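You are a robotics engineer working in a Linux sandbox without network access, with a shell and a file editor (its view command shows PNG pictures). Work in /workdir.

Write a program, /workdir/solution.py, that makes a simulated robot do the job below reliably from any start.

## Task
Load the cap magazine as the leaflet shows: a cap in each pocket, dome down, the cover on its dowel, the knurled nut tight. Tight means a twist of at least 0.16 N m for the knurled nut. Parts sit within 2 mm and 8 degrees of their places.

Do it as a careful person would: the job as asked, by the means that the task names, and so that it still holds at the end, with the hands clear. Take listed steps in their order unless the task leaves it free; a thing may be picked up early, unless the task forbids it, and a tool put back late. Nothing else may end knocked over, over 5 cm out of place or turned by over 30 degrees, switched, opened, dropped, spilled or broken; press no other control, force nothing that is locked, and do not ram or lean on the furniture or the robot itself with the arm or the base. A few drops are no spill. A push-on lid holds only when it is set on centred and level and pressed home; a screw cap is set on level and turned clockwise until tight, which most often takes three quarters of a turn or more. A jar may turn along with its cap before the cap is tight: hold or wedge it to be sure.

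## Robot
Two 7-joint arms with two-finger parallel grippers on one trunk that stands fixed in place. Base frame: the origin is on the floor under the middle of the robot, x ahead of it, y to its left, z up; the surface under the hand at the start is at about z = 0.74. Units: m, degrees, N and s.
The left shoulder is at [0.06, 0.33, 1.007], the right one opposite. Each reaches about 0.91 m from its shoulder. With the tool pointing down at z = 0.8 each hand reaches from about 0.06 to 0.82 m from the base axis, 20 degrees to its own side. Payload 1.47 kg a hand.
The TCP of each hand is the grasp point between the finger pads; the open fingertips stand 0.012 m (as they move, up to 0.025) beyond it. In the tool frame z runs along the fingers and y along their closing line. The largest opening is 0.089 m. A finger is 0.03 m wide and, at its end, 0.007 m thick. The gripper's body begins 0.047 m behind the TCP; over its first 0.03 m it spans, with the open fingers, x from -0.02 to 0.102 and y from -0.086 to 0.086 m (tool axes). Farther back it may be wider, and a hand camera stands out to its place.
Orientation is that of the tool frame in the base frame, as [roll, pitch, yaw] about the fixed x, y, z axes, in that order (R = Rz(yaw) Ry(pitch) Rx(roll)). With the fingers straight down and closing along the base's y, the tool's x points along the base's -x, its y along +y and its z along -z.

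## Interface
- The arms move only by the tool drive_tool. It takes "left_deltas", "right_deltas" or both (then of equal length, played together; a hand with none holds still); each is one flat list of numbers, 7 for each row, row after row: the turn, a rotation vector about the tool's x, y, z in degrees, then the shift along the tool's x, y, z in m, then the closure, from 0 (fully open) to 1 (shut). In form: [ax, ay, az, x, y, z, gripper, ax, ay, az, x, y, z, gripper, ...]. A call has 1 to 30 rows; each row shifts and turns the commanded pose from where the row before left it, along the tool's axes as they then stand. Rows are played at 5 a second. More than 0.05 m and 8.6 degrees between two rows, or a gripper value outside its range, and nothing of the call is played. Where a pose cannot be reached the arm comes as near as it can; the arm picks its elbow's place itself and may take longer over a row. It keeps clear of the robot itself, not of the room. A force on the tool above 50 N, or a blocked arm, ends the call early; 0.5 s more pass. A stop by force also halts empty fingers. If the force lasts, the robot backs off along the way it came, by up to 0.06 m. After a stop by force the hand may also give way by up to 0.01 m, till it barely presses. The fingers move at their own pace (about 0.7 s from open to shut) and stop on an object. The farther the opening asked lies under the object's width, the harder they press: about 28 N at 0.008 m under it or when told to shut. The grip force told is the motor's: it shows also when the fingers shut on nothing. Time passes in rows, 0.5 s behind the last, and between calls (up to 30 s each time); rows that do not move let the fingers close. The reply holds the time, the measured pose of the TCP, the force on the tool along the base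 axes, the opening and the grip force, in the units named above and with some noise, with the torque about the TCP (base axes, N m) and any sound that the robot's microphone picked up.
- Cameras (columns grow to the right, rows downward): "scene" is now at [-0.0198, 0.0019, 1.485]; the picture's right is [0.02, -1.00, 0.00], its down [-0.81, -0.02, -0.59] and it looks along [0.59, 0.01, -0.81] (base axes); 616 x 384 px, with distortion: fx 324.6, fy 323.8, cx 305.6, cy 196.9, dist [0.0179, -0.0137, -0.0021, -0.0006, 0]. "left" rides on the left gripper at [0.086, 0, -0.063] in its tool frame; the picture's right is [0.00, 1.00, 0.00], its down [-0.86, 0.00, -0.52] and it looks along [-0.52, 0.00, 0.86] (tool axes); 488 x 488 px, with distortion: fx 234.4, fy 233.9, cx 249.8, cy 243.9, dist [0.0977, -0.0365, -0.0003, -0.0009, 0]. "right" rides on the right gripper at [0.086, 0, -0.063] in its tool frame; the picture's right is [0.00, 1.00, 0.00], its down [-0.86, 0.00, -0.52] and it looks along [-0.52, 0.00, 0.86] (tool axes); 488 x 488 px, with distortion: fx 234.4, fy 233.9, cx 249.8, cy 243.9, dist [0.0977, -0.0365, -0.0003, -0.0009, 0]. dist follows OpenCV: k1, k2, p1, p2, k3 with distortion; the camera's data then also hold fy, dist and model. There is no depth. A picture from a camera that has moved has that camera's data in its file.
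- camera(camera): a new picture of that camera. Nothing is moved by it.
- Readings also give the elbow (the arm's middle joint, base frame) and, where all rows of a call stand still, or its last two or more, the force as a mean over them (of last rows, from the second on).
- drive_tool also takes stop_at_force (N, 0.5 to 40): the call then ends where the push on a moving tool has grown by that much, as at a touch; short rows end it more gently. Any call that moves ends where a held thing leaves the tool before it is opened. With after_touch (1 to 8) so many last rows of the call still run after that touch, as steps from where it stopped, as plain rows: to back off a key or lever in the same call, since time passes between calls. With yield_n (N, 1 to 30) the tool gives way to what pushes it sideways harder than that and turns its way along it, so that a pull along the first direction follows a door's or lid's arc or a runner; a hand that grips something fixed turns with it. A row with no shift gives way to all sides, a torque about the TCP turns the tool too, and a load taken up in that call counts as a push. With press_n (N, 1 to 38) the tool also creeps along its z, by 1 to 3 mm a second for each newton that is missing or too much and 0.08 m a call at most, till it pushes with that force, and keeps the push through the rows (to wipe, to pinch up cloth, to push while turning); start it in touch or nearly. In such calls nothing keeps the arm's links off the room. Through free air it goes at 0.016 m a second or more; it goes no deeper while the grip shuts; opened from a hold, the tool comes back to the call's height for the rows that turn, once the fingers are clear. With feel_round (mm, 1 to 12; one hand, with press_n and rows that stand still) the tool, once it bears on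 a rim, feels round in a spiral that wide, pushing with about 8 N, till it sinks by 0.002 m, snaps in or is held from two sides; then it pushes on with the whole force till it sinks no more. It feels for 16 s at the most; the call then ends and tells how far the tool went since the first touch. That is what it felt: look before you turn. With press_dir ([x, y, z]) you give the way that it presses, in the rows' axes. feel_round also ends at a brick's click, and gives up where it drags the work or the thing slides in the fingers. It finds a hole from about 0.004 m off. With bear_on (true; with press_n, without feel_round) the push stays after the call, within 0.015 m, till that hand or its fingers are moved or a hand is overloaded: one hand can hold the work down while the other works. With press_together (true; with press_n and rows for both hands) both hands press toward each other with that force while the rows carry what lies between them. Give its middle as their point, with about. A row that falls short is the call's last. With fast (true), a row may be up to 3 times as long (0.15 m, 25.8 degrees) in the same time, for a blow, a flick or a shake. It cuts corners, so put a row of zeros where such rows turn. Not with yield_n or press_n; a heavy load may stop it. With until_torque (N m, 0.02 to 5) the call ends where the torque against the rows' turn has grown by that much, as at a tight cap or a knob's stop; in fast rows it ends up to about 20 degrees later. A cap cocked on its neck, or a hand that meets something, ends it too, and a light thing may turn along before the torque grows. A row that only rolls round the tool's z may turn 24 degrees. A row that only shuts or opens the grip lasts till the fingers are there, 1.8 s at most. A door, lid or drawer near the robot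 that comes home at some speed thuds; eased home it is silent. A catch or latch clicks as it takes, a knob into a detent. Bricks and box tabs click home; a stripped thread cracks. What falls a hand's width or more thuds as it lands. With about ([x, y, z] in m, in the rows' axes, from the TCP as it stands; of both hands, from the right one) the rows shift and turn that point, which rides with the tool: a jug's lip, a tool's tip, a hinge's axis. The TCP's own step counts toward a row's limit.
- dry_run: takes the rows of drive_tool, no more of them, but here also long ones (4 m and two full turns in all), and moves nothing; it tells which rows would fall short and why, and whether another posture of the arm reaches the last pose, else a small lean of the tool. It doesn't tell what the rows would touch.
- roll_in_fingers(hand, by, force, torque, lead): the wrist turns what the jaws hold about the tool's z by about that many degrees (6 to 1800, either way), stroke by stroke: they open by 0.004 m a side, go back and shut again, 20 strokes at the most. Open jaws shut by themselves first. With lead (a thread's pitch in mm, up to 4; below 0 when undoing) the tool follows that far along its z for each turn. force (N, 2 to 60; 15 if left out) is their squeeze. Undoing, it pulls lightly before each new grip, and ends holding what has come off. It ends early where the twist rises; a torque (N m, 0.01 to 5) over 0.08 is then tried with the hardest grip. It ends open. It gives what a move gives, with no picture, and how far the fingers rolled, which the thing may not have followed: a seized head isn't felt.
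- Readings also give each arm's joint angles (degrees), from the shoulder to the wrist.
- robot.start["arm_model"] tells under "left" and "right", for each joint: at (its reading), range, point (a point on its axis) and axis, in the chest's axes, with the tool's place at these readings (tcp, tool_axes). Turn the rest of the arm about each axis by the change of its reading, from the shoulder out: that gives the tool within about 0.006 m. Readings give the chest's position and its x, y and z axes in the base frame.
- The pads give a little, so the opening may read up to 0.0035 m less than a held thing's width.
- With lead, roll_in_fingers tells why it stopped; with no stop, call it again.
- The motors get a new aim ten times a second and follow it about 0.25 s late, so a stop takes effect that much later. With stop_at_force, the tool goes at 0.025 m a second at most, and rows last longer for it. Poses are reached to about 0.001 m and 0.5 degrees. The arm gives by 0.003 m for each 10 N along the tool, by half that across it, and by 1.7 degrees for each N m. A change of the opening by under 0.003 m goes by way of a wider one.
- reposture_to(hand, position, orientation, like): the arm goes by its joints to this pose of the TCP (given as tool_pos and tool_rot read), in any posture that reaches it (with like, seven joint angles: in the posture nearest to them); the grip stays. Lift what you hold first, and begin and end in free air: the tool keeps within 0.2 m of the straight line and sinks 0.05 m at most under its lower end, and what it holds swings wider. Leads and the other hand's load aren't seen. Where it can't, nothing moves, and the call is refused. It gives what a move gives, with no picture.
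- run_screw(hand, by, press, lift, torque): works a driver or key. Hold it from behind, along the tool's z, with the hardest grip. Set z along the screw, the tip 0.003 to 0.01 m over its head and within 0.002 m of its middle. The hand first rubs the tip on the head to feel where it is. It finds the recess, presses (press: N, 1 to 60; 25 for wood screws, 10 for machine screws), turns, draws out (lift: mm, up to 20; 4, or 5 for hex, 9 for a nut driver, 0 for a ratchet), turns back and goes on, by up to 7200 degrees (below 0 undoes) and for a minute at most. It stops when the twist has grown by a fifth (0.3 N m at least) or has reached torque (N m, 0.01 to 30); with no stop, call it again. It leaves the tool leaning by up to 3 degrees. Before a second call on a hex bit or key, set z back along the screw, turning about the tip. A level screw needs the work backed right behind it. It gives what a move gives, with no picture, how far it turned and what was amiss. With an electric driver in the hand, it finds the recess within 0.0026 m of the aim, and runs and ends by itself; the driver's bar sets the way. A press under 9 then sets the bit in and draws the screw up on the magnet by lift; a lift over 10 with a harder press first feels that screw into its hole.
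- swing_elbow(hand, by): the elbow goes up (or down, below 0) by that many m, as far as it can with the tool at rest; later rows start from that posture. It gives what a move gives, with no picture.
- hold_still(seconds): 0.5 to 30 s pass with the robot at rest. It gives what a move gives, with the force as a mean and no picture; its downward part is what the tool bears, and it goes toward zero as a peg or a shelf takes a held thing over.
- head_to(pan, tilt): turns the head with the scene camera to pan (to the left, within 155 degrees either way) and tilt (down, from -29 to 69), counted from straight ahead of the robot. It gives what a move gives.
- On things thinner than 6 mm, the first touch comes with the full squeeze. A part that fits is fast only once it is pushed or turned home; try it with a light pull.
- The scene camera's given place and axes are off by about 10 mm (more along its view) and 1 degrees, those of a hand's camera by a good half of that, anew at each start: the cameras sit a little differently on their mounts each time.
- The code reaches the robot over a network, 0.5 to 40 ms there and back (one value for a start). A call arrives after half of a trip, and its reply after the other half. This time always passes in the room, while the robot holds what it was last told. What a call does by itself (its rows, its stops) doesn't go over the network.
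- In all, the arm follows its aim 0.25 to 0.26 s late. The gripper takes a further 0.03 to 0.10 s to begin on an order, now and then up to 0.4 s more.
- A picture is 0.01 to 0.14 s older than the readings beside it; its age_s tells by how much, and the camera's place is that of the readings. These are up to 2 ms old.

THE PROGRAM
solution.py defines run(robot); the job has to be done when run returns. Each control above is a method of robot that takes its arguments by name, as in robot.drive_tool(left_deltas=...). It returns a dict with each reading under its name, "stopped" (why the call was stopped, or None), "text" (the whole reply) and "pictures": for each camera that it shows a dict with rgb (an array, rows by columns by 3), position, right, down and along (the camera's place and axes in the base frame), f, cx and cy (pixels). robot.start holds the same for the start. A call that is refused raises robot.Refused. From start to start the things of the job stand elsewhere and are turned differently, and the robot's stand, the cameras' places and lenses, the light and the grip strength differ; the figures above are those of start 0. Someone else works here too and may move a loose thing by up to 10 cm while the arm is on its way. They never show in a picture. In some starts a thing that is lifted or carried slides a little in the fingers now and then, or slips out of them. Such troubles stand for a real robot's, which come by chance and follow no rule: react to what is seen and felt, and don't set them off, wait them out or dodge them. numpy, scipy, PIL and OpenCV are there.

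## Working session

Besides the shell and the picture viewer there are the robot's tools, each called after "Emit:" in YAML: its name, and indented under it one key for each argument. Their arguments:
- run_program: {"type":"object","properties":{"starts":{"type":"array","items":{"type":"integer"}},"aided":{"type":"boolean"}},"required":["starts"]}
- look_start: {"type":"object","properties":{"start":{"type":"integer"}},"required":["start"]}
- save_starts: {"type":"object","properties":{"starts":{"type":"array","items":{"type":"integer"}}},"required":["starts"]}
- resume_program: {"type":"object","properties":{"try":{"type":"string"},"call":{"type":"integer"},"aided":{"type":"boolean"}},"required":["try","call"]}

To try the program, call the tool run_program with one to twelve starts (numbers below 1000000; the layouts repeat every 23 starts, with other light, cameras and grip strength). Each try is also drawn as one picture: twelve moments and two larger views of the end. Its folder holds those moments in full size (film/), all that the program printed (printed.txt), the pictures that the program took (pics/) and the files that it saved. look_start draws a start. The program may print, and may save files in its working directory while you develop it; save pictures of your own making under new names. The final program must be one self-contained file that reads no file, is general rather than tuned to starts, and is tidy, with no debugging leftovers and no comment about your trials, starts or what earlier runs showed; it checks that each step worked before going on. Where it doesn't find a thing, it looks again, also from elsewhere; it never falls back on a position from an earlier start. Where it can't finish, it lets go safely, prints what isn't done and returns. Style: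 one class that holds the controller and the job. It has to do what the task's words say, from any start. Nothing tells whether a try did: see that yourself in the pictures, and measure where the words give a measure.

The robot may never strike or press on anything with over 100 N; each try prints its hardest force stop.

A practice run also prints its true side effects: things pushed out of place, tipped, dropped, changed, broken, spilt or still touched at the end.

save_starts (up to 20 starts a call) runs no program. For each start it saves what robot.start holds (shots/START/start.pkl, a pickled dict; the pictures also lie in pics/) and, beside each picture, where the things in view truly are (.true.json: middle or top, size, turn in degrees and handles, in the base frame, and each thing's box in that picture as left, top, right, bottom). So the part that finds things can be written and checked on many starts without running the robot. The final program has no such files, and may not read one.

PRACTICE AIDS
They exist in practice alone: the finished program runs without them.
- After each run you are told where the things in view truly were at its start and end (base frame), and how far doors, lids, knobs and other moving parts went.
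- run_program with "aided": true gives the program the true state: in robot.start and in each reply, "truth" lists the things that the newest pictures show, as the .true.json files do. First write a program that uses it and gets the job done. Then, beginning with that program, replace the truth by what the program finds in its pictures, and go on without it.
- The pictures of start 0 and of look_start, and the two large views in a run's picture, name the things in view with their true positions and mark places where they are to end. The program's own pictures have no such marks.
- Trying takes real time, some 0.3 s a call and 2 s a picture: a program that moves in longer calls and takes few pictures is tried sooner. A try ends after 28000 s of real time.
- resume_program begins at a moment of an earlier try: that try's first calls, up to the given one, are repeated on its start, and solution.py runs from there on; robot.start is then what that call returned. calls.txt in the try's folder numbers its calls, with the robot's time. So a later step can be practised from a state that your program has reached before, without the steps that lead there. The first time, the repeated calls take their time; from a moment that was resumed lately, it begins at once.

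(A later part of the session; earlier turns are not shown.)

```bash
cd /workdir; cat > tmp/lib0.py <<'EOF'
import numpy as np, cv2, json, pickle
from scipy.spatial.transform import Rotation as Rot

def down(yaw=0, pitch=0):
    # fingers down; yaw about the vertical; pitch>0 lifts the fingers forward
    return Rot.from_euler('z', yaw, degrees=True) * Rot.from_euler('y', -pitch, degrees=True) * Rot.from_euler('xyz', [180, 0, 180], degrees=True)

class B:
    def __init__(s, robot):
        s.r = robot; s.last = dict(robot.start); s.grip = {'left': 0., 'right': 0.}; s.log = []
    def take(s, rep):
        s.last.update({k: v for k, v in rep.items() if k != 'pictures'}); return rep
    def pose(s, h):
        return np.array(s.last[h + '_tool_pos'], float), Rot.from_euler('xyz', s.last[h + '_tool_rot'], degrees=True)
    def move(s, h, p, R=None, grip=None, step=0.04, ang=8.0, **kw):
        p0, R0 = s.pose(h)
        if R is None: R = R0
        if grip is not None: s.grip[h] = grip
        p = np.array(p, float)
        rv = (R0.inv() * R).as_rotvec(degrees=True)
        n = max(1, int(np.ceil(max(np.linalg.norm(p - p0) / step, np.linalg.norm(rv) / ang))))
        rows = []
        for i in range(n):
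            Ri = R0 * Rot.from_rotvec(rv * i / n, degrees=True)
            rows.append(list(rv / n) + list(Ri.inv().apply((p - p0) / n)) + [s.grip[h]])
        for i in range(0, n, 30):
            rep = s.take(s.r.drive_tool(**{h + '_deltas': [float(x) for r in rows[i:i + 30] for x in r]}, **kw))
        p1, R1 = s.pose(h)
        print('move', h, np.round(p, 4), 'err mm', np.round((p1 - p) * 1000, 1), 'deg', np.round((R.inv() * R1).as_rotvec(degrees=True), 2), rep['stopped'], list(rep.get('pictures', {})), 'F', rep[h+'_wrist_force'], 'w', rep[h+'_gripper_width'], 't', rep['clock'])
        return rep
    def shot(s, c, name=''):
        rep = s.take(s.r.camera(camera=c))
        pic = rep['pictures'][c]
        s.log.append(dict(name=name, cam=c, pic=pic, read={k: v for k, v in s.last.items() if k not in ('pictures', 'arm_model')}))
        pickle.dump(s.log, open('log.pkl', 'wb'))
        return pic
EOF
cat tmp/lib0.py > solution.py; cat >> solution.py <<'EOF'

def run(robot):
    b = B(robot)
    rep = b.move('right', [0.42, -0.35, 1.05], down())
    print(rep['text'])
    print(rep.keys())
    for y in (0.065,):
        b.move('left', [0.70, y, 0.93], down(0, 35)); b.shot('left', 'leaf')
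    for y in (0.15, -0.02):
        for z in (0.96, 0.87):
            b.move('left', [0.79 if z < 0.9 else 0.81, y, z], down(0, 35)); b.shot('left', 'leaf')
    b.move('left', [0.62, 0.0, 0.90], down()); b.shot('left', 'base')
    b.move('left', [0.62, 0.0, 0.84], down()); b.shot('left', 'base')
    b.move('left', [0.55, 0.0, 0.83], down(0, 25)); b.shot('left', 'base')
    b.move('left', [0.55, 0.0, 0.90], down())
    b.move('left', [0.40, 0.114, 0.90], down())
    b.move('left', [0.40, 0.114, 0.81], down()); b.shot('left', 'rotor')
    b.move('left', [0.35, 0.114, 0.81], down(0, 25)); b.shot('left', 'rotor')
    b.move('left', [0.40, 0.114, 0.90], down())
    b.move('left', [0.55, 0.392, 0.90], down())
    b.move('left', [0.55, 0.392, 0.80], down()); b.shot('left', 'cover')
    b.move('left', [0.50, 0.392, 0.79], down(0, 25)); rep = b.shot('left', 'cover')
    print(b.last['text'])
EOF
```

```text
(no output)
```

Emit:
run_program:
  starts: [0]
  aided: true

```text
start 0: the program ran to its end; ended at 29 s after 29 calls; force stops 0; side effects: none; picture: runs/004_start0/film.png
truly, at the start (base frame, m): blue rotor middle [0.369, 0.114, 0.755], turned -70.0 degrees; clear cover middle [0.525, 0.392, 0.748], turned -71.0 degrees; domed copper cap middle [0.346, -0.231, 0.751], turned 30.0 degrees; domed copper cap middle [0.613, -0.398, 0.751], turned 72.0 degrees; domed copper cap middle [0.422, -0.237, 0.751], turned -102.0 degrees; domed copper cap middle [0.724, -0.133, 0.751], turned 107.0 degrees; domed copper cap middle [0.582, 0.125, 0.751], turned 38.0 degrees; domed copper cap middle [0.438, -0.023, 0.751], turned 162.0 degrees; domed copper cap middle [0.66, -0.267, 0.751], turned -2.0 degrees; domed copper cap middle [0.393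, -0.134, 0.751], turned -1.0 degrees; knurled nut middle [0.756, 0.016, 0.749], turned -54.0 degrees
truly, at the end (base frame, m): blue rotor middle [0.369, 0.114, 0.755], turned -70.0 degrees; clear cover middle [0.525, 0.392, 0.748], turned -71.0 degrees; domed copper cap middle [0.346, -0.231, 0.751], turned 30.0 degrees; domed copper cap middle [0.613, -0.398, 0.751], turned 72.0 degrees; domed copper cap middle [0.422, -0.237, 0.751], turned -102.0 degrees; domed copper cap middle [0.724, -0.133, 0.751], turned 107.0 degrees; domed copper cap middle [0.582, 0.125, 0.751], turned 38.0 degrees; domed copper cap middle [0.438, -0.023, 0.751], turned 162.0 degrees; domed copper cap middle [0.66, -0.267, 0.751], turned -2.0 degrees; domed copper cap middle [0.393, -0.134, 0.751], turned -1.0 degrees; knurled nut middle [0.756, 0.016, 0.749], turned -54.0 degrees
 -60.0]
chest position: [-0.0, 0.0001, 1.007]
chest axes: [[1.0, 0.0, 0.0], [0.0, 1.0, -0.0001], [0.0, 0.0001, 1.0]]
head pan, tilt: [1.3, 53.8]
dict_keys(['stopped', 'text', 'clock', 'left_tool_pos', 'left_tool_rot', 'left_wrist_force', 'left_torque', 'left_gripper_width', 'left_finger_force', 'left_joint angles', 'left_elbow', 'right_tool_pos', 'right_tool_rot', 'right_wrist_force', 'right_torque', 'right_gripper_width', 'right_finger_force', 'right_joint angles', 'right_elbow', "right joints allow a turn about the tool's z of", 'chest position', 'chest axes', 'head pan, tilt', 'truth', 'pictures'])
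move left [0.7   0.065 0.93 ] err mm [ 0.   2.2 -0.4] deg [-0.01  0.4  -0.16] None [] F [1.0, -0.9, 0.4] w 0.0889 t 3.2
move left [0.81 0.15 0.96] err mm [-0.7 -3.6  0.2] deg [ 0.02 -0.4   0.16] None [] F [0.3, -0.4, 0.4] w 0.0889 t 5.3
move left [0.79 0.15 0.87] err mm [1.8 0.8 0.9] deg [ 0.06 -0.4   0.08] None [] F [0.2, -1.1, 0.5] w 0.0889 t 6.5
move left [ 0.81 -0.02  0.96] err mm [-1.3 -1.5 -2.8] deg [-0.04  0.4   0.08] None [] F [-0.4, 0.7, -0.2] w 0.0889 t 8.3
move left [ 0.79 -0.02  0.87] err mm [0.9 0.  2.3] deg [ 0.   0.1 -0. ] None [] F [0.8, -0.7, 0.4] w 0.0889 t 9.6
move left [0.62 0.   0.9 ] err mm [ 1.8  0.4 -2.1] deg [0.2 0.  0.1] None [] F [-0.4, -0.2, 0.0] w 0.0889 t 11.9
move left [0.62 0.   0.84] err mm [-1.   1.6  1.3] deg [-0.2 -0.2 -0.4] None [] F [0.2, 0.2, 0.9] w 0.0889 t 12.9
move left [0.55 0.   0.83] err mm [-0.5  0.4  1.3] deg [ 0.08 -0.1   0.18] None [] F [-0.2, -0.5, 0.5] w 0.0889 t 14.3
move left [0.55 0.   0.9 ] err mm [ 0.2 -1.2 -3.1] deg [ 0.2 -0.  -0. ] None [] F [-0.5, 0.1, -1.3] w 0.0889 t 15.6
move left [0.4   0.114 0.9  ] err mm [-0.2 -1.4  2.9] deg [-0.2  0.2  0. ] None [] F [-0.2, -0.5, -0.8] w 0.0889 t 17.9
move left [0.4   0.114 0.81 ] err mm [-0.7  0.  -0.9] deg [ 0.1 -0.   0. ] None [] F [0.3, -0.1, 0.4] w 0.0889 t 19.2
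move left [0.35  0.114 0.81 ] err mm [2.  0.5 1. ] deg [ 0.08 -0.    0.18] None [] F [-0.6, -0.1, -0.6] w 0.0889 t 20.7
move left [0.4   0.114 0.9  ] err mm [-0.3  1.4  0.3] deg [ 0.3 -0.  -0.1] None [] F [0.4, -0.7, 0.2] w 0.0889 t 22.9
move left [0.55  0.392 0.9  ] err mm [-2.  -0.5  3.5] deg [ 0.   0.2 -0.1] None [] F [-0.8, -0.1, 0.5] w 0.0889 t 26.6
move left [0.55  0.392 0.8  ] err mm [ 1.3  3.1 -1.6] deg [-0.1 -0.3 -0.1] None [] F [-0.1, -0.5, -0.5] w 0.0889 t 28.1
move left [0.5   0.392 0.79 ] err mm [-0.4 -2.2  0.7] deg [-0.12 -0.2   0.18] None [] F [-0.5, 0.1, -0.3] w 0.0889 t 29.4
taken
```

```bash
cd /workdir; ls runs/004_start0 runs/004_start0/pics; head -30 runs/004_start0/printed.txt; cat runs/004_start0/calls.txt | cut -c1-200 | head; python3 -c "
import pickle,cv2,numpy as np
L=pickle.load(open('runs/004_start0/log.pkl','rb'))
ims=[cv2.resize(l['pic']['rgb'][::-1,::-1,::-1],None,fx=2,fy=2,interpolation=cv2.INTER_CUBIC) for l in L]
cv2.imwrite('tmp/a.png',np.vstack([np.hstack(ims[1:3]),np.hstack(ims[3:5])]))
cv2.imwrite('tmp/b.png',ims[0])
"
```

```text
runs/004_start0:
calls.txt
film
film.png
log.pkl
pics
printed.txt
solution.py

runs/004_start0/pics:
000_left.json
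000_left.png
000_right.json
000_right.png
000_scene.json
000_scene.png
003_left.json
003_left.png
006_left.json
006_left.png
008_left.json
008_left.png
010_left.json
010_left.png
012_left.json
012_left.png
015_left.json
015_left.png
017_left.json
017_left.png
019_left.json
019_left.png
024_left.json
024_left.png
026_left.json
026_left.png
032_left.json
032_left.png
034_left.json
034_left.png
move right [ 0.42 -0.35  1.05] err mm [ 0.7  1.7 -0.2] deg [-0.1  0.  -0.1] None [] F [0.0, 0.4, -0.4] w 0.0889 t 1.3
clock: 1.3
left_tool_pos: [0.4491, 0.1113, 1.0416]
left_tool_rot: [-180.0, 0.0, -179.9]
left_wrist_force: [-0.1, 0.4, -0.8]
left_torque: [-0.01, 0.0, 0.01]
left_gripper_width: 0.0889
left_finger_force: 0.1
left_joint angles: [27.3, -6.4, 2.0, 111.7, 0.2, 74.7, -150.8]
left_elbow: [0.0774, 0.3233, 1.3037]
right_tool_pos: [0.4207, -0.3483, 1.0498]
right_tool_rot: [179.9, 0.0, -179.9]
right_wrist_force: [0.0, 0.4, -0.4]
right_torque: [0.0, -0.01, -0.04]
right_gripper_width: 0.0889
right_finger_force: 0.2
right_joint angles: [69.3, -45.0, -50.7, 123.6, -33.1, 88.8, -151.0]
right_elbow: [0.0317, -0.5146, 1.2371]
right joints allow a turn about the tool's z of: [360.0, -60.0]
chest position: [-0.0, 0.0001, 1.007]
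chest axes: [[1.0, 0.0, 0.0], [0.0, 1.0, -0.0001], [0.0, 0.0001, 1.0]]
head pan, tilt: [1.3, 53.8]
dict_keys(['stopped', 'text', 'clock', 'left_tool_pos', 'left_tool_rot', 'left_wrist_force', 'left_torque', 'left_gripper_width', 'left_finger_force', 'left_joint angles', 'left_elbow', 'right_tool_pos', 'right_tool_rot', 'right_wrist_force', 'right_torque', 'right_gripper_width', 'right_finger_force', 'right_joint angles', 'right_elbow', "right joints allow a turn about the tool's z of", 'chest position', 'chest axes', 'head pan, tilt', 'truth', 'pictures'])
move left [0.7   0.065 0.93 ] err mm [ 0.   2.2 -0.4] deg [-0.01  0.4  -0.16] None [] F [1.0, -0.9, 0.4] w 0.0889 t 3.2
move left [0.81 0.15 0.96] err mm [-0.7 -3.6  0.2] deg [ 0.02 -0.4   0.16] None [] F [0.3, -0.4, 0.4] w 0.0889 t 5.3
move left [0.79 0.15 0.87] err mm [1.8 0.8 0.9] deg [ 0.06 -0.4   0.08] None [] F [0.2, -1.1, 0.5] w 0.0889 t 6.5
move left [ 0.81 -0.02  0.96] err mm [-1.3 -1.5 -2.8] deg [-0.04  0.4   0.08] None [] F [-0.4, 0.7, -0.2] w 0.0889 t 8.3
move left [ 0.79 -0.02  0.87] err mm [0.9 0.  2.3] deg [ 0.   0.1 -0. ] None [] F [0.8, -0.7, 0.4] w 0.0889 t 9.6
move left [0.62 0.   0.9 ] err mm [ 1.8  0.4 -2.1] deg [0.2 0.  0.1] None [] F [-0.4, -0.2, 0.0] w 0.0889 t 11.9
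move left [0.62 0.   0.84] err mm [-1.   1.6  1.3] deg [-0.2 -0.2 -0.4] None [] F [0.2, 0.2, 0.9] w 0.0889 t 12.9
1 1.3 s drive_tool
2 3.2 s drive_tool
3 3.2 s camera
4 5.3 s drive_tool
5 5.3 s camera
6 6.5 s drive_tool
7 6.5 s camera
8 8.3 s drive_tool
9 8.3 s camera
10 9.6 s drive_tool
```

View /workdir/tmp/a.png

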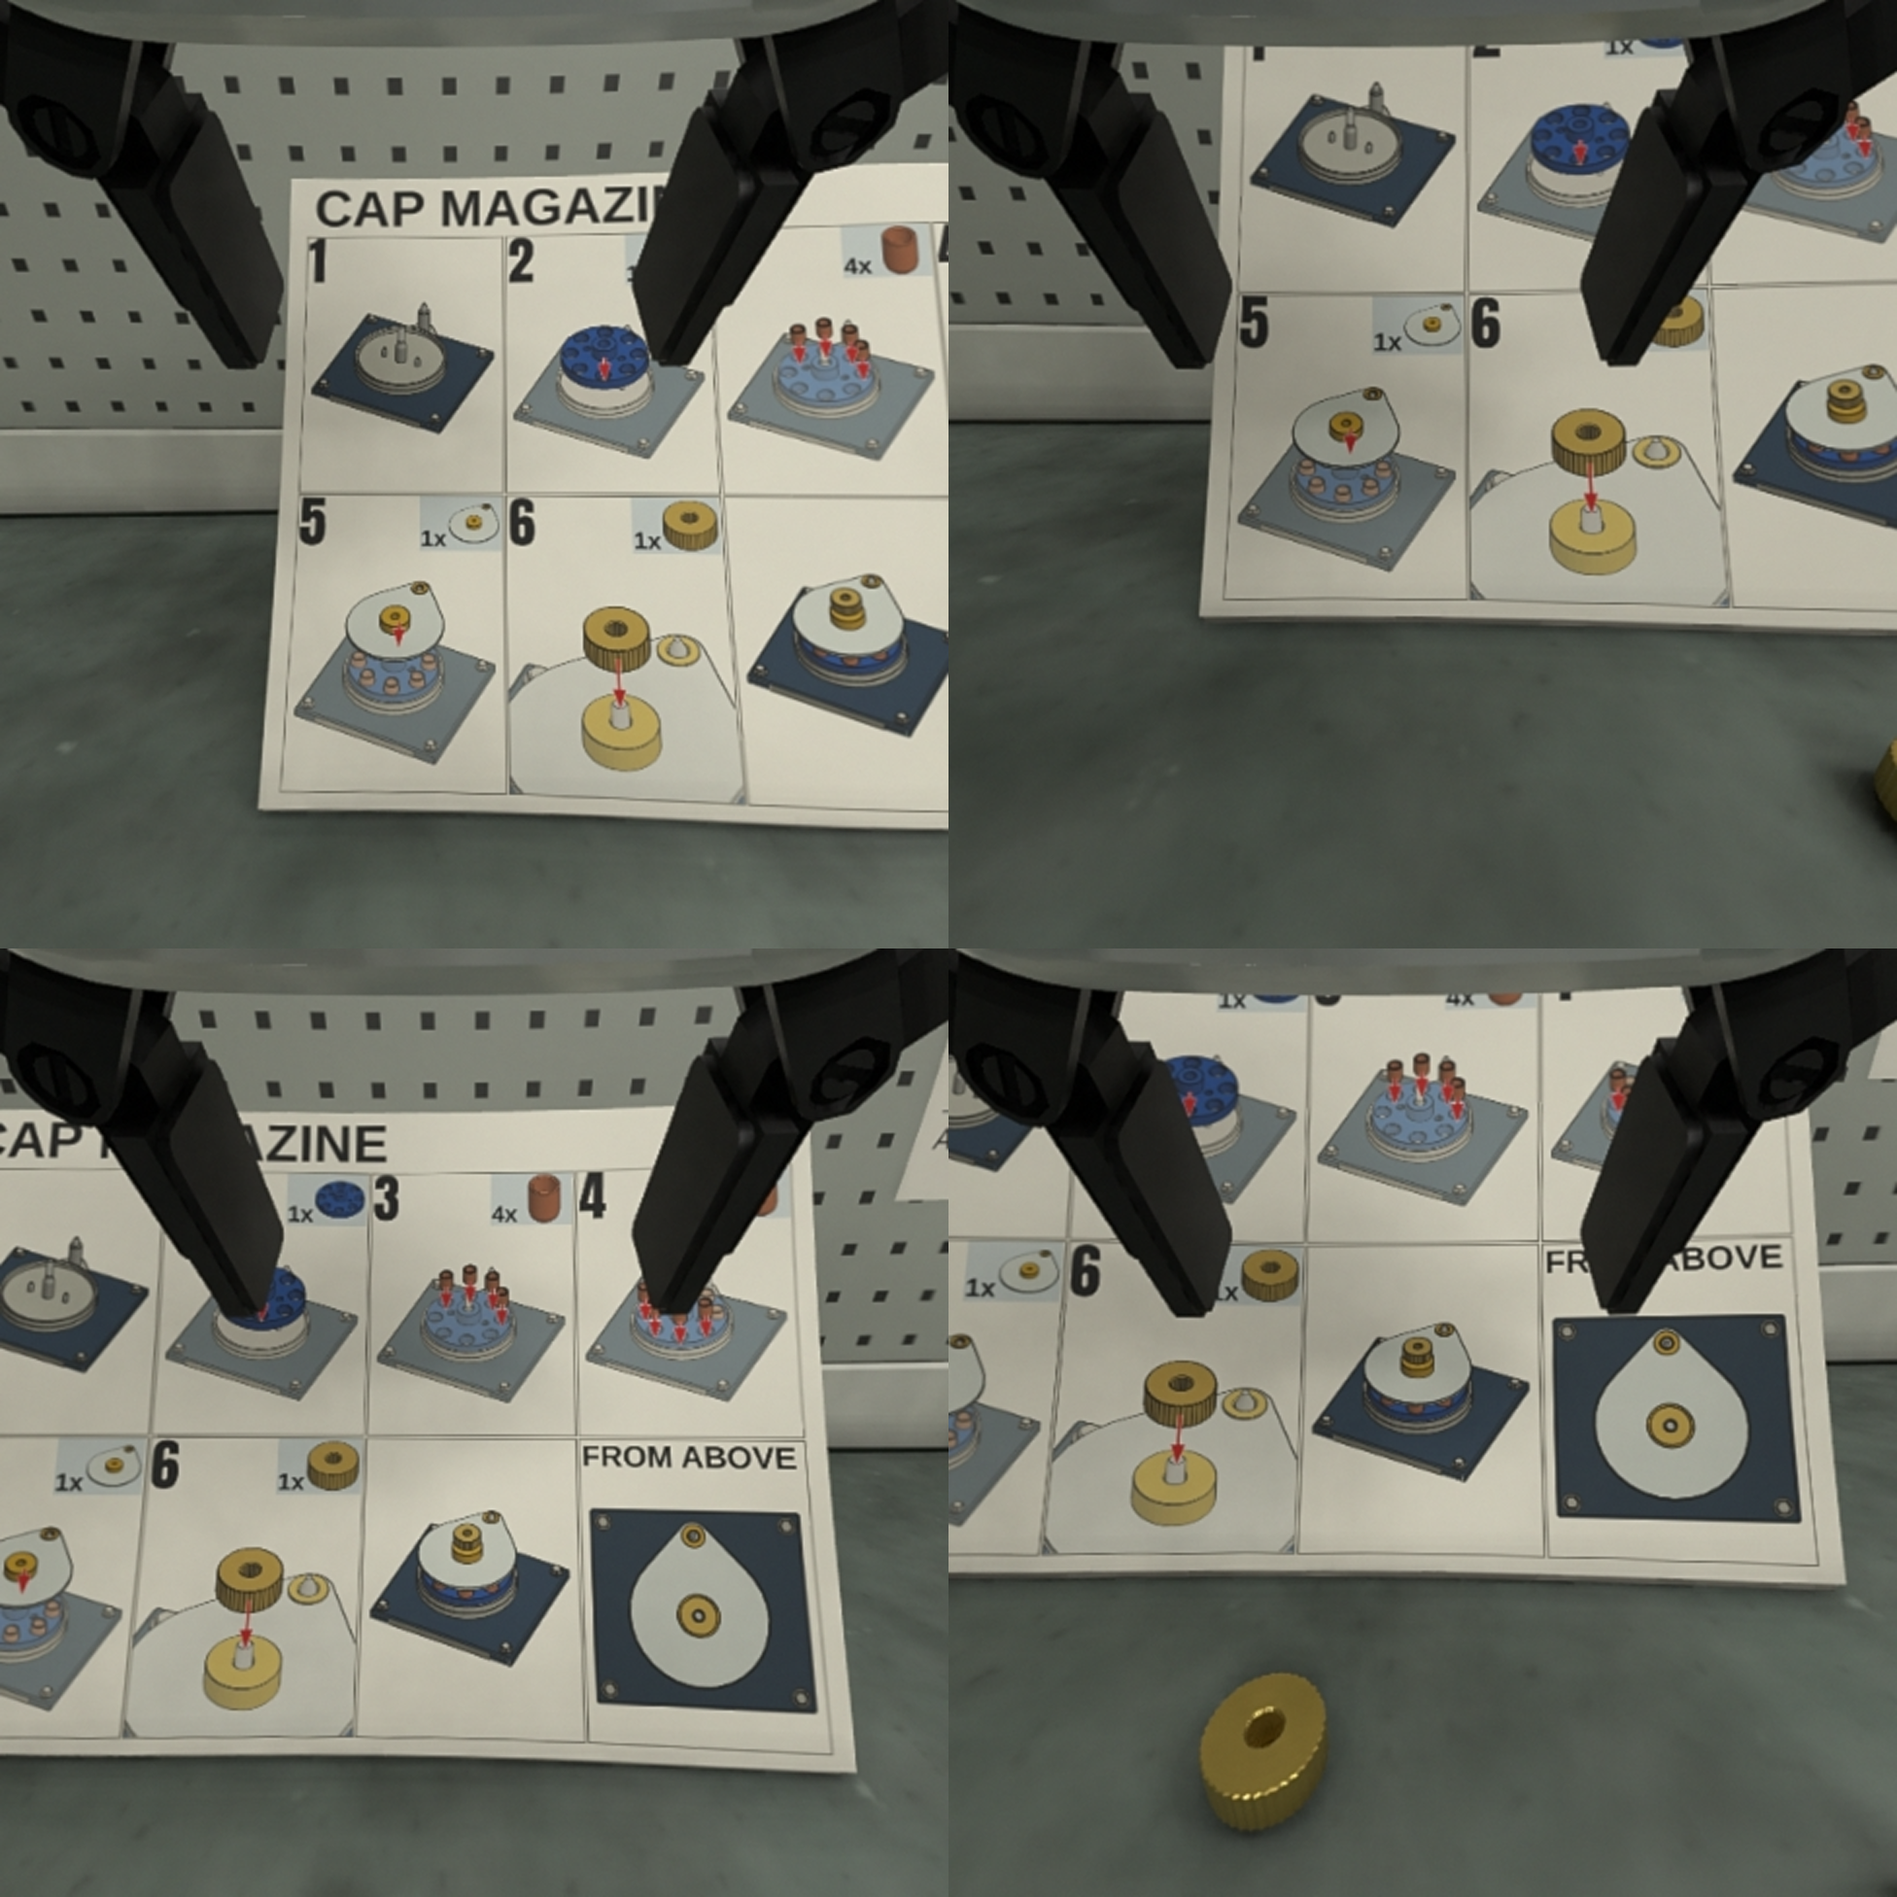

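```bash
cd /workdir; python3 -c "
import pickle,cv2,numpy as np
L=pickle.load(open('runs/004_start0/log.pkl','rb'))
ims=[cv2.resize(l['pic']['rgb'][::-1,::-1,::-1],None,fx=2,fy=2,interpolation=cv2.INTER_CUBIC) for l in L]
cv2.imwrite('tmp/a.png',np.vstack([np.hstack(ims[6:8]),np.hstack(ims[8:10])])[:,:])
cv2.imwrite('tmp/b.png',np.hstack(ims[10:12]))
"
```

```text
(no output)
```

View /workdir/tmp/a.png

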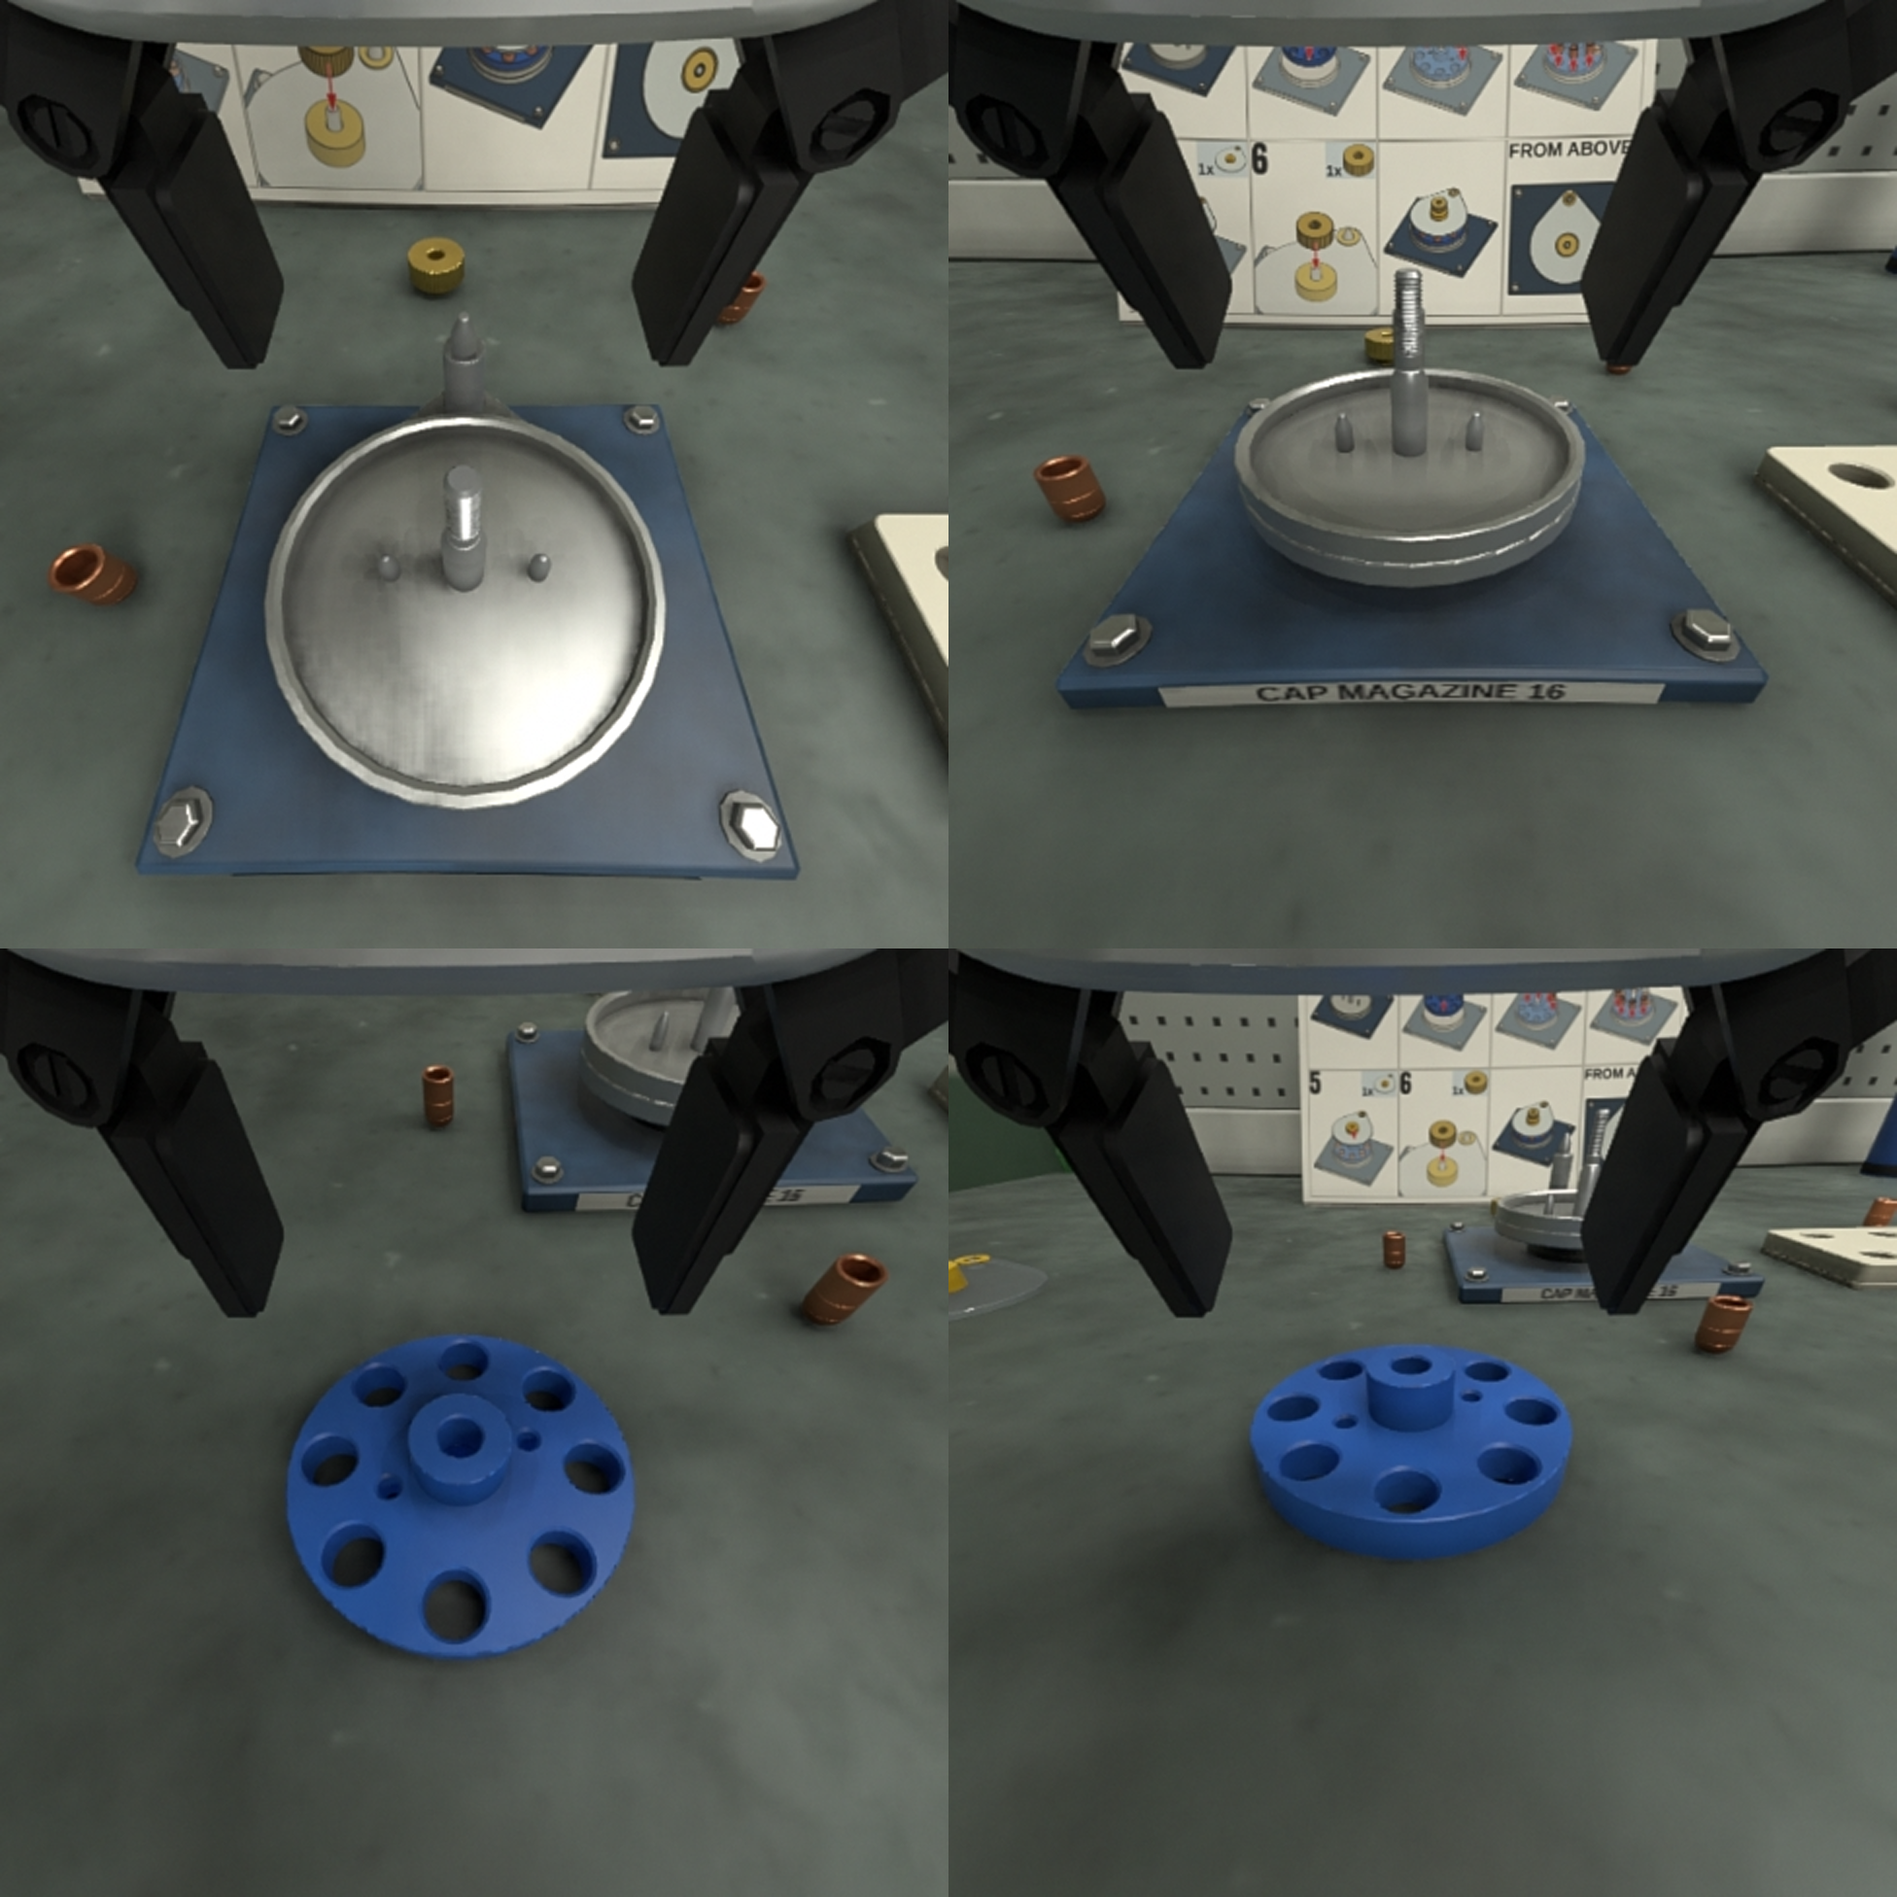

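View /workdir/tmp/b.png

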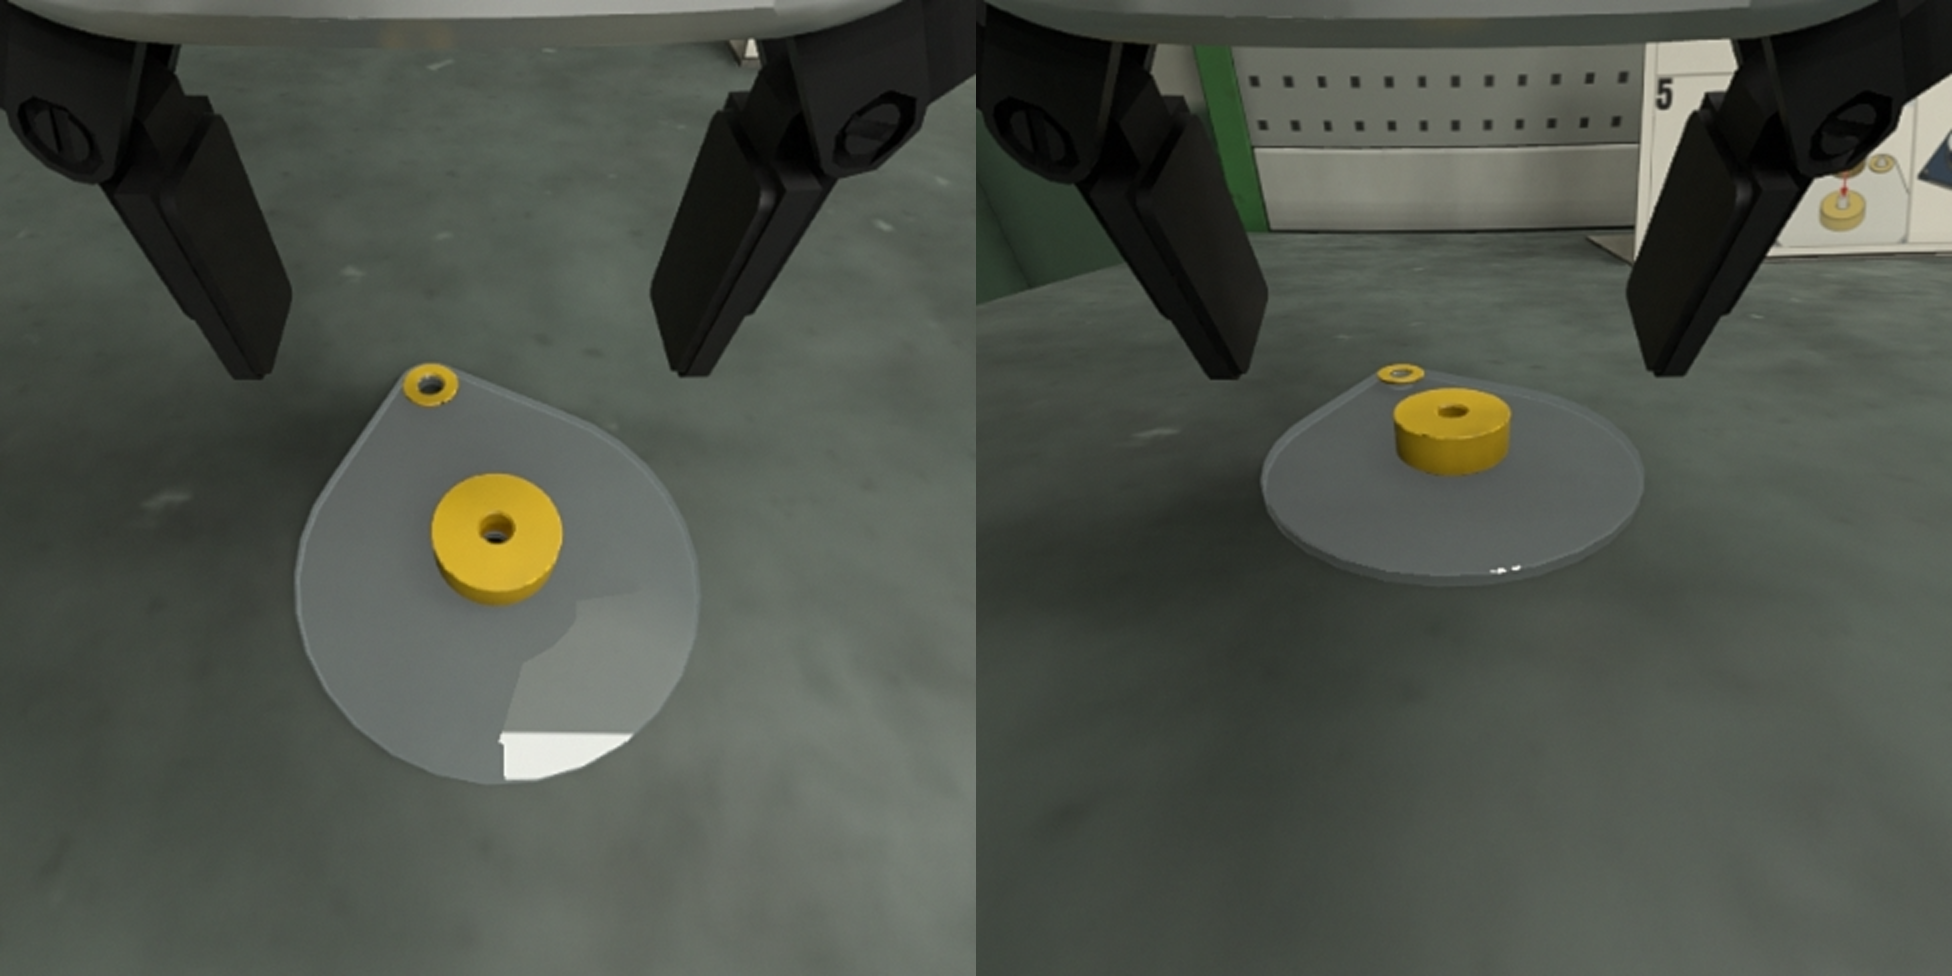

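```bash
cd /workdir; cat > tmp/lib0.py <<'EOF'
import numpy as np, cv2, json, pickle
from scipy.spatial.transform import Rotation as Rot

def down(yaw=0, pitch=0):
    return Rot.from_euler('z', yaw, degrees=True) * Rot.from_euler('y', -pitch, degrees=True) * Rot.from_euler('xyz', [180, 0, 180], degrees=True)

class B:
    def __init__(s, robot):
        s.r = robot; s.last = dict(robot.start); s.grip = {'left': 0., 'right': 0.}; s.log = []
        s.cmd = {h: s.pose(h) for h in s.grip}
    def take(s, rep):
        s.last.update({k: v for k, v in rep.items() if k != 'pictures'}); return rep
    def pose(s, h):
        return np.array(s.last[h + '_tool_pos'], float), Rot.from_euler('xyz', s.last[h + '_tool_rot'], degrees=True)
    def move(s, h, p, R=None, grip=None, step=0.04, ang=8.0, tail=0, **kw):
        p0, R0 = s.cmd[h]
        if R is None: R = R0
        if grip is not None: s.grip[h] = grip
        p = np.array(p, float)
        rv = (R0.inv() * R).as_rotvec(degrees=True)
        n = max(1, int(np.ceil(max(np.linalg.norm(p - p0) / step, np.linalg.norm(rv) / ang))))
        rows = []
        for i in range(n):
            Ri = R0 * Rot.from_rotvec(rv * i / n, degrees=True)
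            rows.append(list(rv / n) + list(Ri.inv().apply((p - p0) / n)) + [s.grip[h]])
        rows += [[0] * 6 + [s.grip[h]]] * tail
        for i in range(0, len(rows), 30):
            rep = s.take(s.r.drive_tool(**{h + '_deltas': [float(x) for r in rows[i:i + 30] for x in r]}, **kw))
        p1, R1 = s.pose(h)
        s.cmd[h] = (p, R)
        print('mv', h[0], np.round(p, 4), 'err', np.round((p1 - p) * 1000, 1), np.round((R.inv() * R1).as_rotvec(degrees=True), 2), rep['stopped'], 'F', rep[h+'_wrist_force'], 'w', rep[h+'_gripper_width'], 't', rep['clock'], rep[h + '_joint angles'])
        return rep
    def shot(s, c, name=''):
        rep = s.take(s.r.camera(camera=c))
        pic = rep['pictures'][c]
        s.log.append(dict(name=name, cam=c, pic=pic, read={k: v for k, v in s.last.items() if k not in ('pictures', 'arm_model')}))
        pickle.dump(s.log, open('log.pkl', 'wb'))
        return pic
EOF
cat tmp/lib0.py > solution.py; cat >> solution.py <<'EOF'

def run(robot):
    b = B(robot)
    b.move('right', [0.42, -0.40, 1.05], down())
    c = np.array([0.593, -0.004])
    b.move('left', [0.5, 0.1, 0.95], down(0))
    p = np.array([*c, 0.90])
    b.move('left', p, down(0))
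    for i in range(2):
        b.move('left', p, down(0), tail=2)
    for d in ([.0005, 0, 0], [.001, 0, 0], [.001, .001, 0], [0, 0, 0], [0, 0, .002], [0, 0, 0], [.03, 0, 0], [0, 0, 0], [0, .03, 0], [0, 0, 0]):
        b.move('left', p + d, down(0))
    for yaw in range(0, 320, 45):
        b.move('left', [*c, 0.90], down(yaw), tail=1); b.shot('left', 'base')
        b.move('left', [*c, 0.86], down(yaw), tail=1); b.shot('left', 'base')
    for yaw in (270, 180, 90):
        u = np.array([np.cos(np.radians(yaw)), np.sin(np.radians(yaw))])
        b.move('left', [*c, 0.90], down(yaw))
        b.move('left', [*(c - 0.05 * u), 0.87], down(yaw, 20), tail=1); b.shot('left', 'base')
        b.move('left', [*(c + 0.04 * u), 0.88], down(yaw, -25), tail=1); b.shot('left', 'base')
    b.move('left', [*c, 0.92], down(90))
    for name, c in (('rotor', [0.369, 0.114]), ('cover', [0.525, 0.385])):
        c = np.array(c)
        b.move('left', [*c, 0.92], down(90))
        for yaw in (90, 180, 270):
            b.move('left', [*c, 0.82], down(yaw), tail=1); b.shot('left', name)
        b.move('left', [*c, 0.82], down(180, -25), tail=1); b.shot('left', name)
        b.move('left', [c[0] + .03, c[1], 0.81], down(180, 20), tail=1); b.shot('left', name)
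        b.move('left', [*c, 0.92], down(180))
    c = [0.582, 0.125]
    b.move('left', [*c, 0.92], down(90 + 180))
    b.move('left', [*c, 0.81], down(270), tail=1); b.shot('left', 'cap')
    for g in (0.2, 0.4, 0.5, 0.6, 0.7, 0.8, 1.0):
        b.move('left', [*c, 0.81], down(270), grip=g, tail=1)
        if g in (0.5, 0.7, 1.0): b.shot('left', 'cap')
    print(robot.dry_run(left_deltas=[0, 0, 0, 0, 0.4, 0, 0])['text'])
    print(robot.dry_run(left_deltas=[0, 0, 0, 0, -0.4, 0, 0]))
EOF
```

```text
(no output)
```

Emit:
run_program:
  starts: [0]
  aided: true

```text
start 0: the program ran to its end; ended at 107 s after 102 calls; force stops 0; side effects: none; picture: runs/005_start0/film.png
truly, at the start (base frame, m): blue rotor middle [0.369, 0.114, 0.755], turned -70.0 degrees; clear cover middle [0.525, 0.392, 0.748], turned -71.0 degrees; domed copper cap middle [0.346, -0.231, 0.751], turned 30.0 degrees; domed copper cap middle [0.613, -0.398, 0.751], turned 72.0 degrees; domed copper cap middle [0.422, -0.237, 0.751], turned -102.0 degrees; domed copper cap middle [0.724, -0.133, 0.751], turned 107.0 degrees; domed copper cap middle [0.582, 0.125, 0.751], turned 38.0 degrees; domed copper cap middle [0.438, -0.023, 0.751], turned 162.0 degrees; domed copper cap middle [0.66, -0.267, 0.751], turned -2.0 degrees; domed copper cap middle [0.393, -0.134, 0.751], turned -1.0 degrees; knurled nut middle [0.756, 0.016, 0.749], turned -54.0 degrees
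truly, at the end (base frame, m): blue rotor middle [0.369, 0.114, 0.755], turned -70.0 degrees; domed copper cap middle [0.346, -0.231, 0.751], turned 30.0 degrees; domed copper cap middle [0.613, -0.398, 0.751], turned 72.0 degrees; domed copper cap middle [0.422, -0.237, 0.751], turned -102.0 degrees; domed copper cap middle [0.724, -0.133, 0.751], turned 107.0 degrees; domed copper cap middle [0.582, 0.125, 0.751], turned 38.0 degrees; domed copper cap middle [0.438, -0.023, 0.751], turned 162.0 degrees; domed copper cap middle [0.66, -0.267, 0.751], turned -2.0 degrees; domed copper cap middle [0.393, -0.134, 0.751], turned -1.0 degrees; knurled nut middle [0.756, 0.016, 0.749], turned -54.0 degrees; leaflet middle [0.921, 0.024, 0.873], turned -91.0 degrees
77.0, 46.5, -63.9, 109.7, 52.8, 53.2, 78.5]
mv l [0.582 0.125 0.81 ] err [-7.6  1.1  1.6] [-4.9  -1.19 -0.15] None F [0.0, -0.5, -0.1] w 0.0269 t 104.5 [77.0, 46.5, -63.9, 109.7, 52.8, 53.2, 78.5]
mv l [0.582 0.125 0.81 ] err [-7.6  1.1  1.6] [-4.9  -1.19 -0.15] None F [-0.4, 0.7, -0.9] w 0.018 t 105.7 [77.0, 46.5, -63.9, 109.7, 52.8, 53.2, 78.5]
mv l [0.582 0.125 0.81 ] err [-7.6  1.1  1.6] [-4.9  -1.19 -0.15] None F [0.3, -0.8, 0.2] w 0.0 t 107.0 [77.0, 46.5, -63.9, 109.7, 52.8, 53.2, 78.5]
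left hand would fall short: row 1 (row 1: the arm is stretched; short by 0.198 m and 0.0 degrees; no clear posture reaches the last pose from here)
{'stopped': None, 'text': 'every row is in reach', 'every row is in reach': '', 'truth': [{'name': 'blue rotor', 'centre': [0.369, 0.114, 0.755], 'size': [0.101, 0.101, 0.03], 'yaw': -70.0, 'tilt': 0, 'foot_top_z': [0.74, 0.77]}, {'name': 'clear cover', 'centre': [0.518, 0.341, 0.748], 'size': [0.11, 0.131, 0.016], 'yaw': -64.0, 'tilt': 0, 'foot_top_z': [0.74, 0.756]}, {'name': 'domed copper cap', 'centre': [0.346, -0.231, 0.751], 'size': [0.016, 0.016, 0.023], 'yaw': 30.0, 'tilt': 0, 'foot_top_z': [0.74, 0.763]}, {'name': 'domed copper cap', 'centre': [0.613, -0.398, 0.751], 'size': [0.016, 0.016, 0.023], 'yaw': 72.0, 'tilt': 0, 'foot_top_z': [0.74, 0.763]}, {'name': 'domed copper cap', 'centre': [0.422, -0.237, 0.751], 'size': [0.016, 0.016, 0.023], 'yaw': -102.0, 'tilt': 0, 'foot_top_z': [0.74, 0.763]}, {'name': 'domed copper cap', 'centre': [0.724, -0.133, 0.751], 'size': [0.016, 0.016, 0.023], 'yaw': 107.0, 'tilt': 0, 'foot_top_z': [0.74, 0.763]}, {'name': 'domed copper cap', 'centre': [0.582, 0.125, 0.751], 'size': [0.016, 0.016, 0.023], 'yaw': 38.0, 'tilt': 0, 'foot_top_z': [0.74, 0.763]}, {'name': 'domed copper cap', 'centre': [0.438, -0.023, 0.751], 'size': [0.016, 0.016, 0.023], 'yaw': 162.0, 'tilt': 0, 'foot_top_z': [0.74, 0.763]}, {'name': 'domed copper cap', 'centre': [0.66, -0.267, 0.751], 'size': [0.016, 0.016, 0.023], 'yaw': -2.0, 'tilt': 0, 'foot_top_z': [0.74, 0.763]}, {'name': 'domed copper cap', 'centre': [0.393, -0.134, 0.751], 'size': [0.016, 0.016, 0.023], 'yaw': -1.0, 'tilt': 0, 'foot_top_z': [0.74, 0.763]}, {'name': 'knurled nut', 'centre': [0.756, 0.016, 0.749], 'size': [0.03, 0.03, 0.018], 'yaw': -54.0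, 'tilt': 0, 'foot_top_z': [0.74, 0.758]}, {'name': 'leaflet', 'centre': [0.921, 0.024, 0.873], 'size': [0.42, 0.193, 0.265], 'yaw': -91.0, 'tilt': 0, 'foot_top_z': [0.74, 1.005]}], 'pictures': {}}
```

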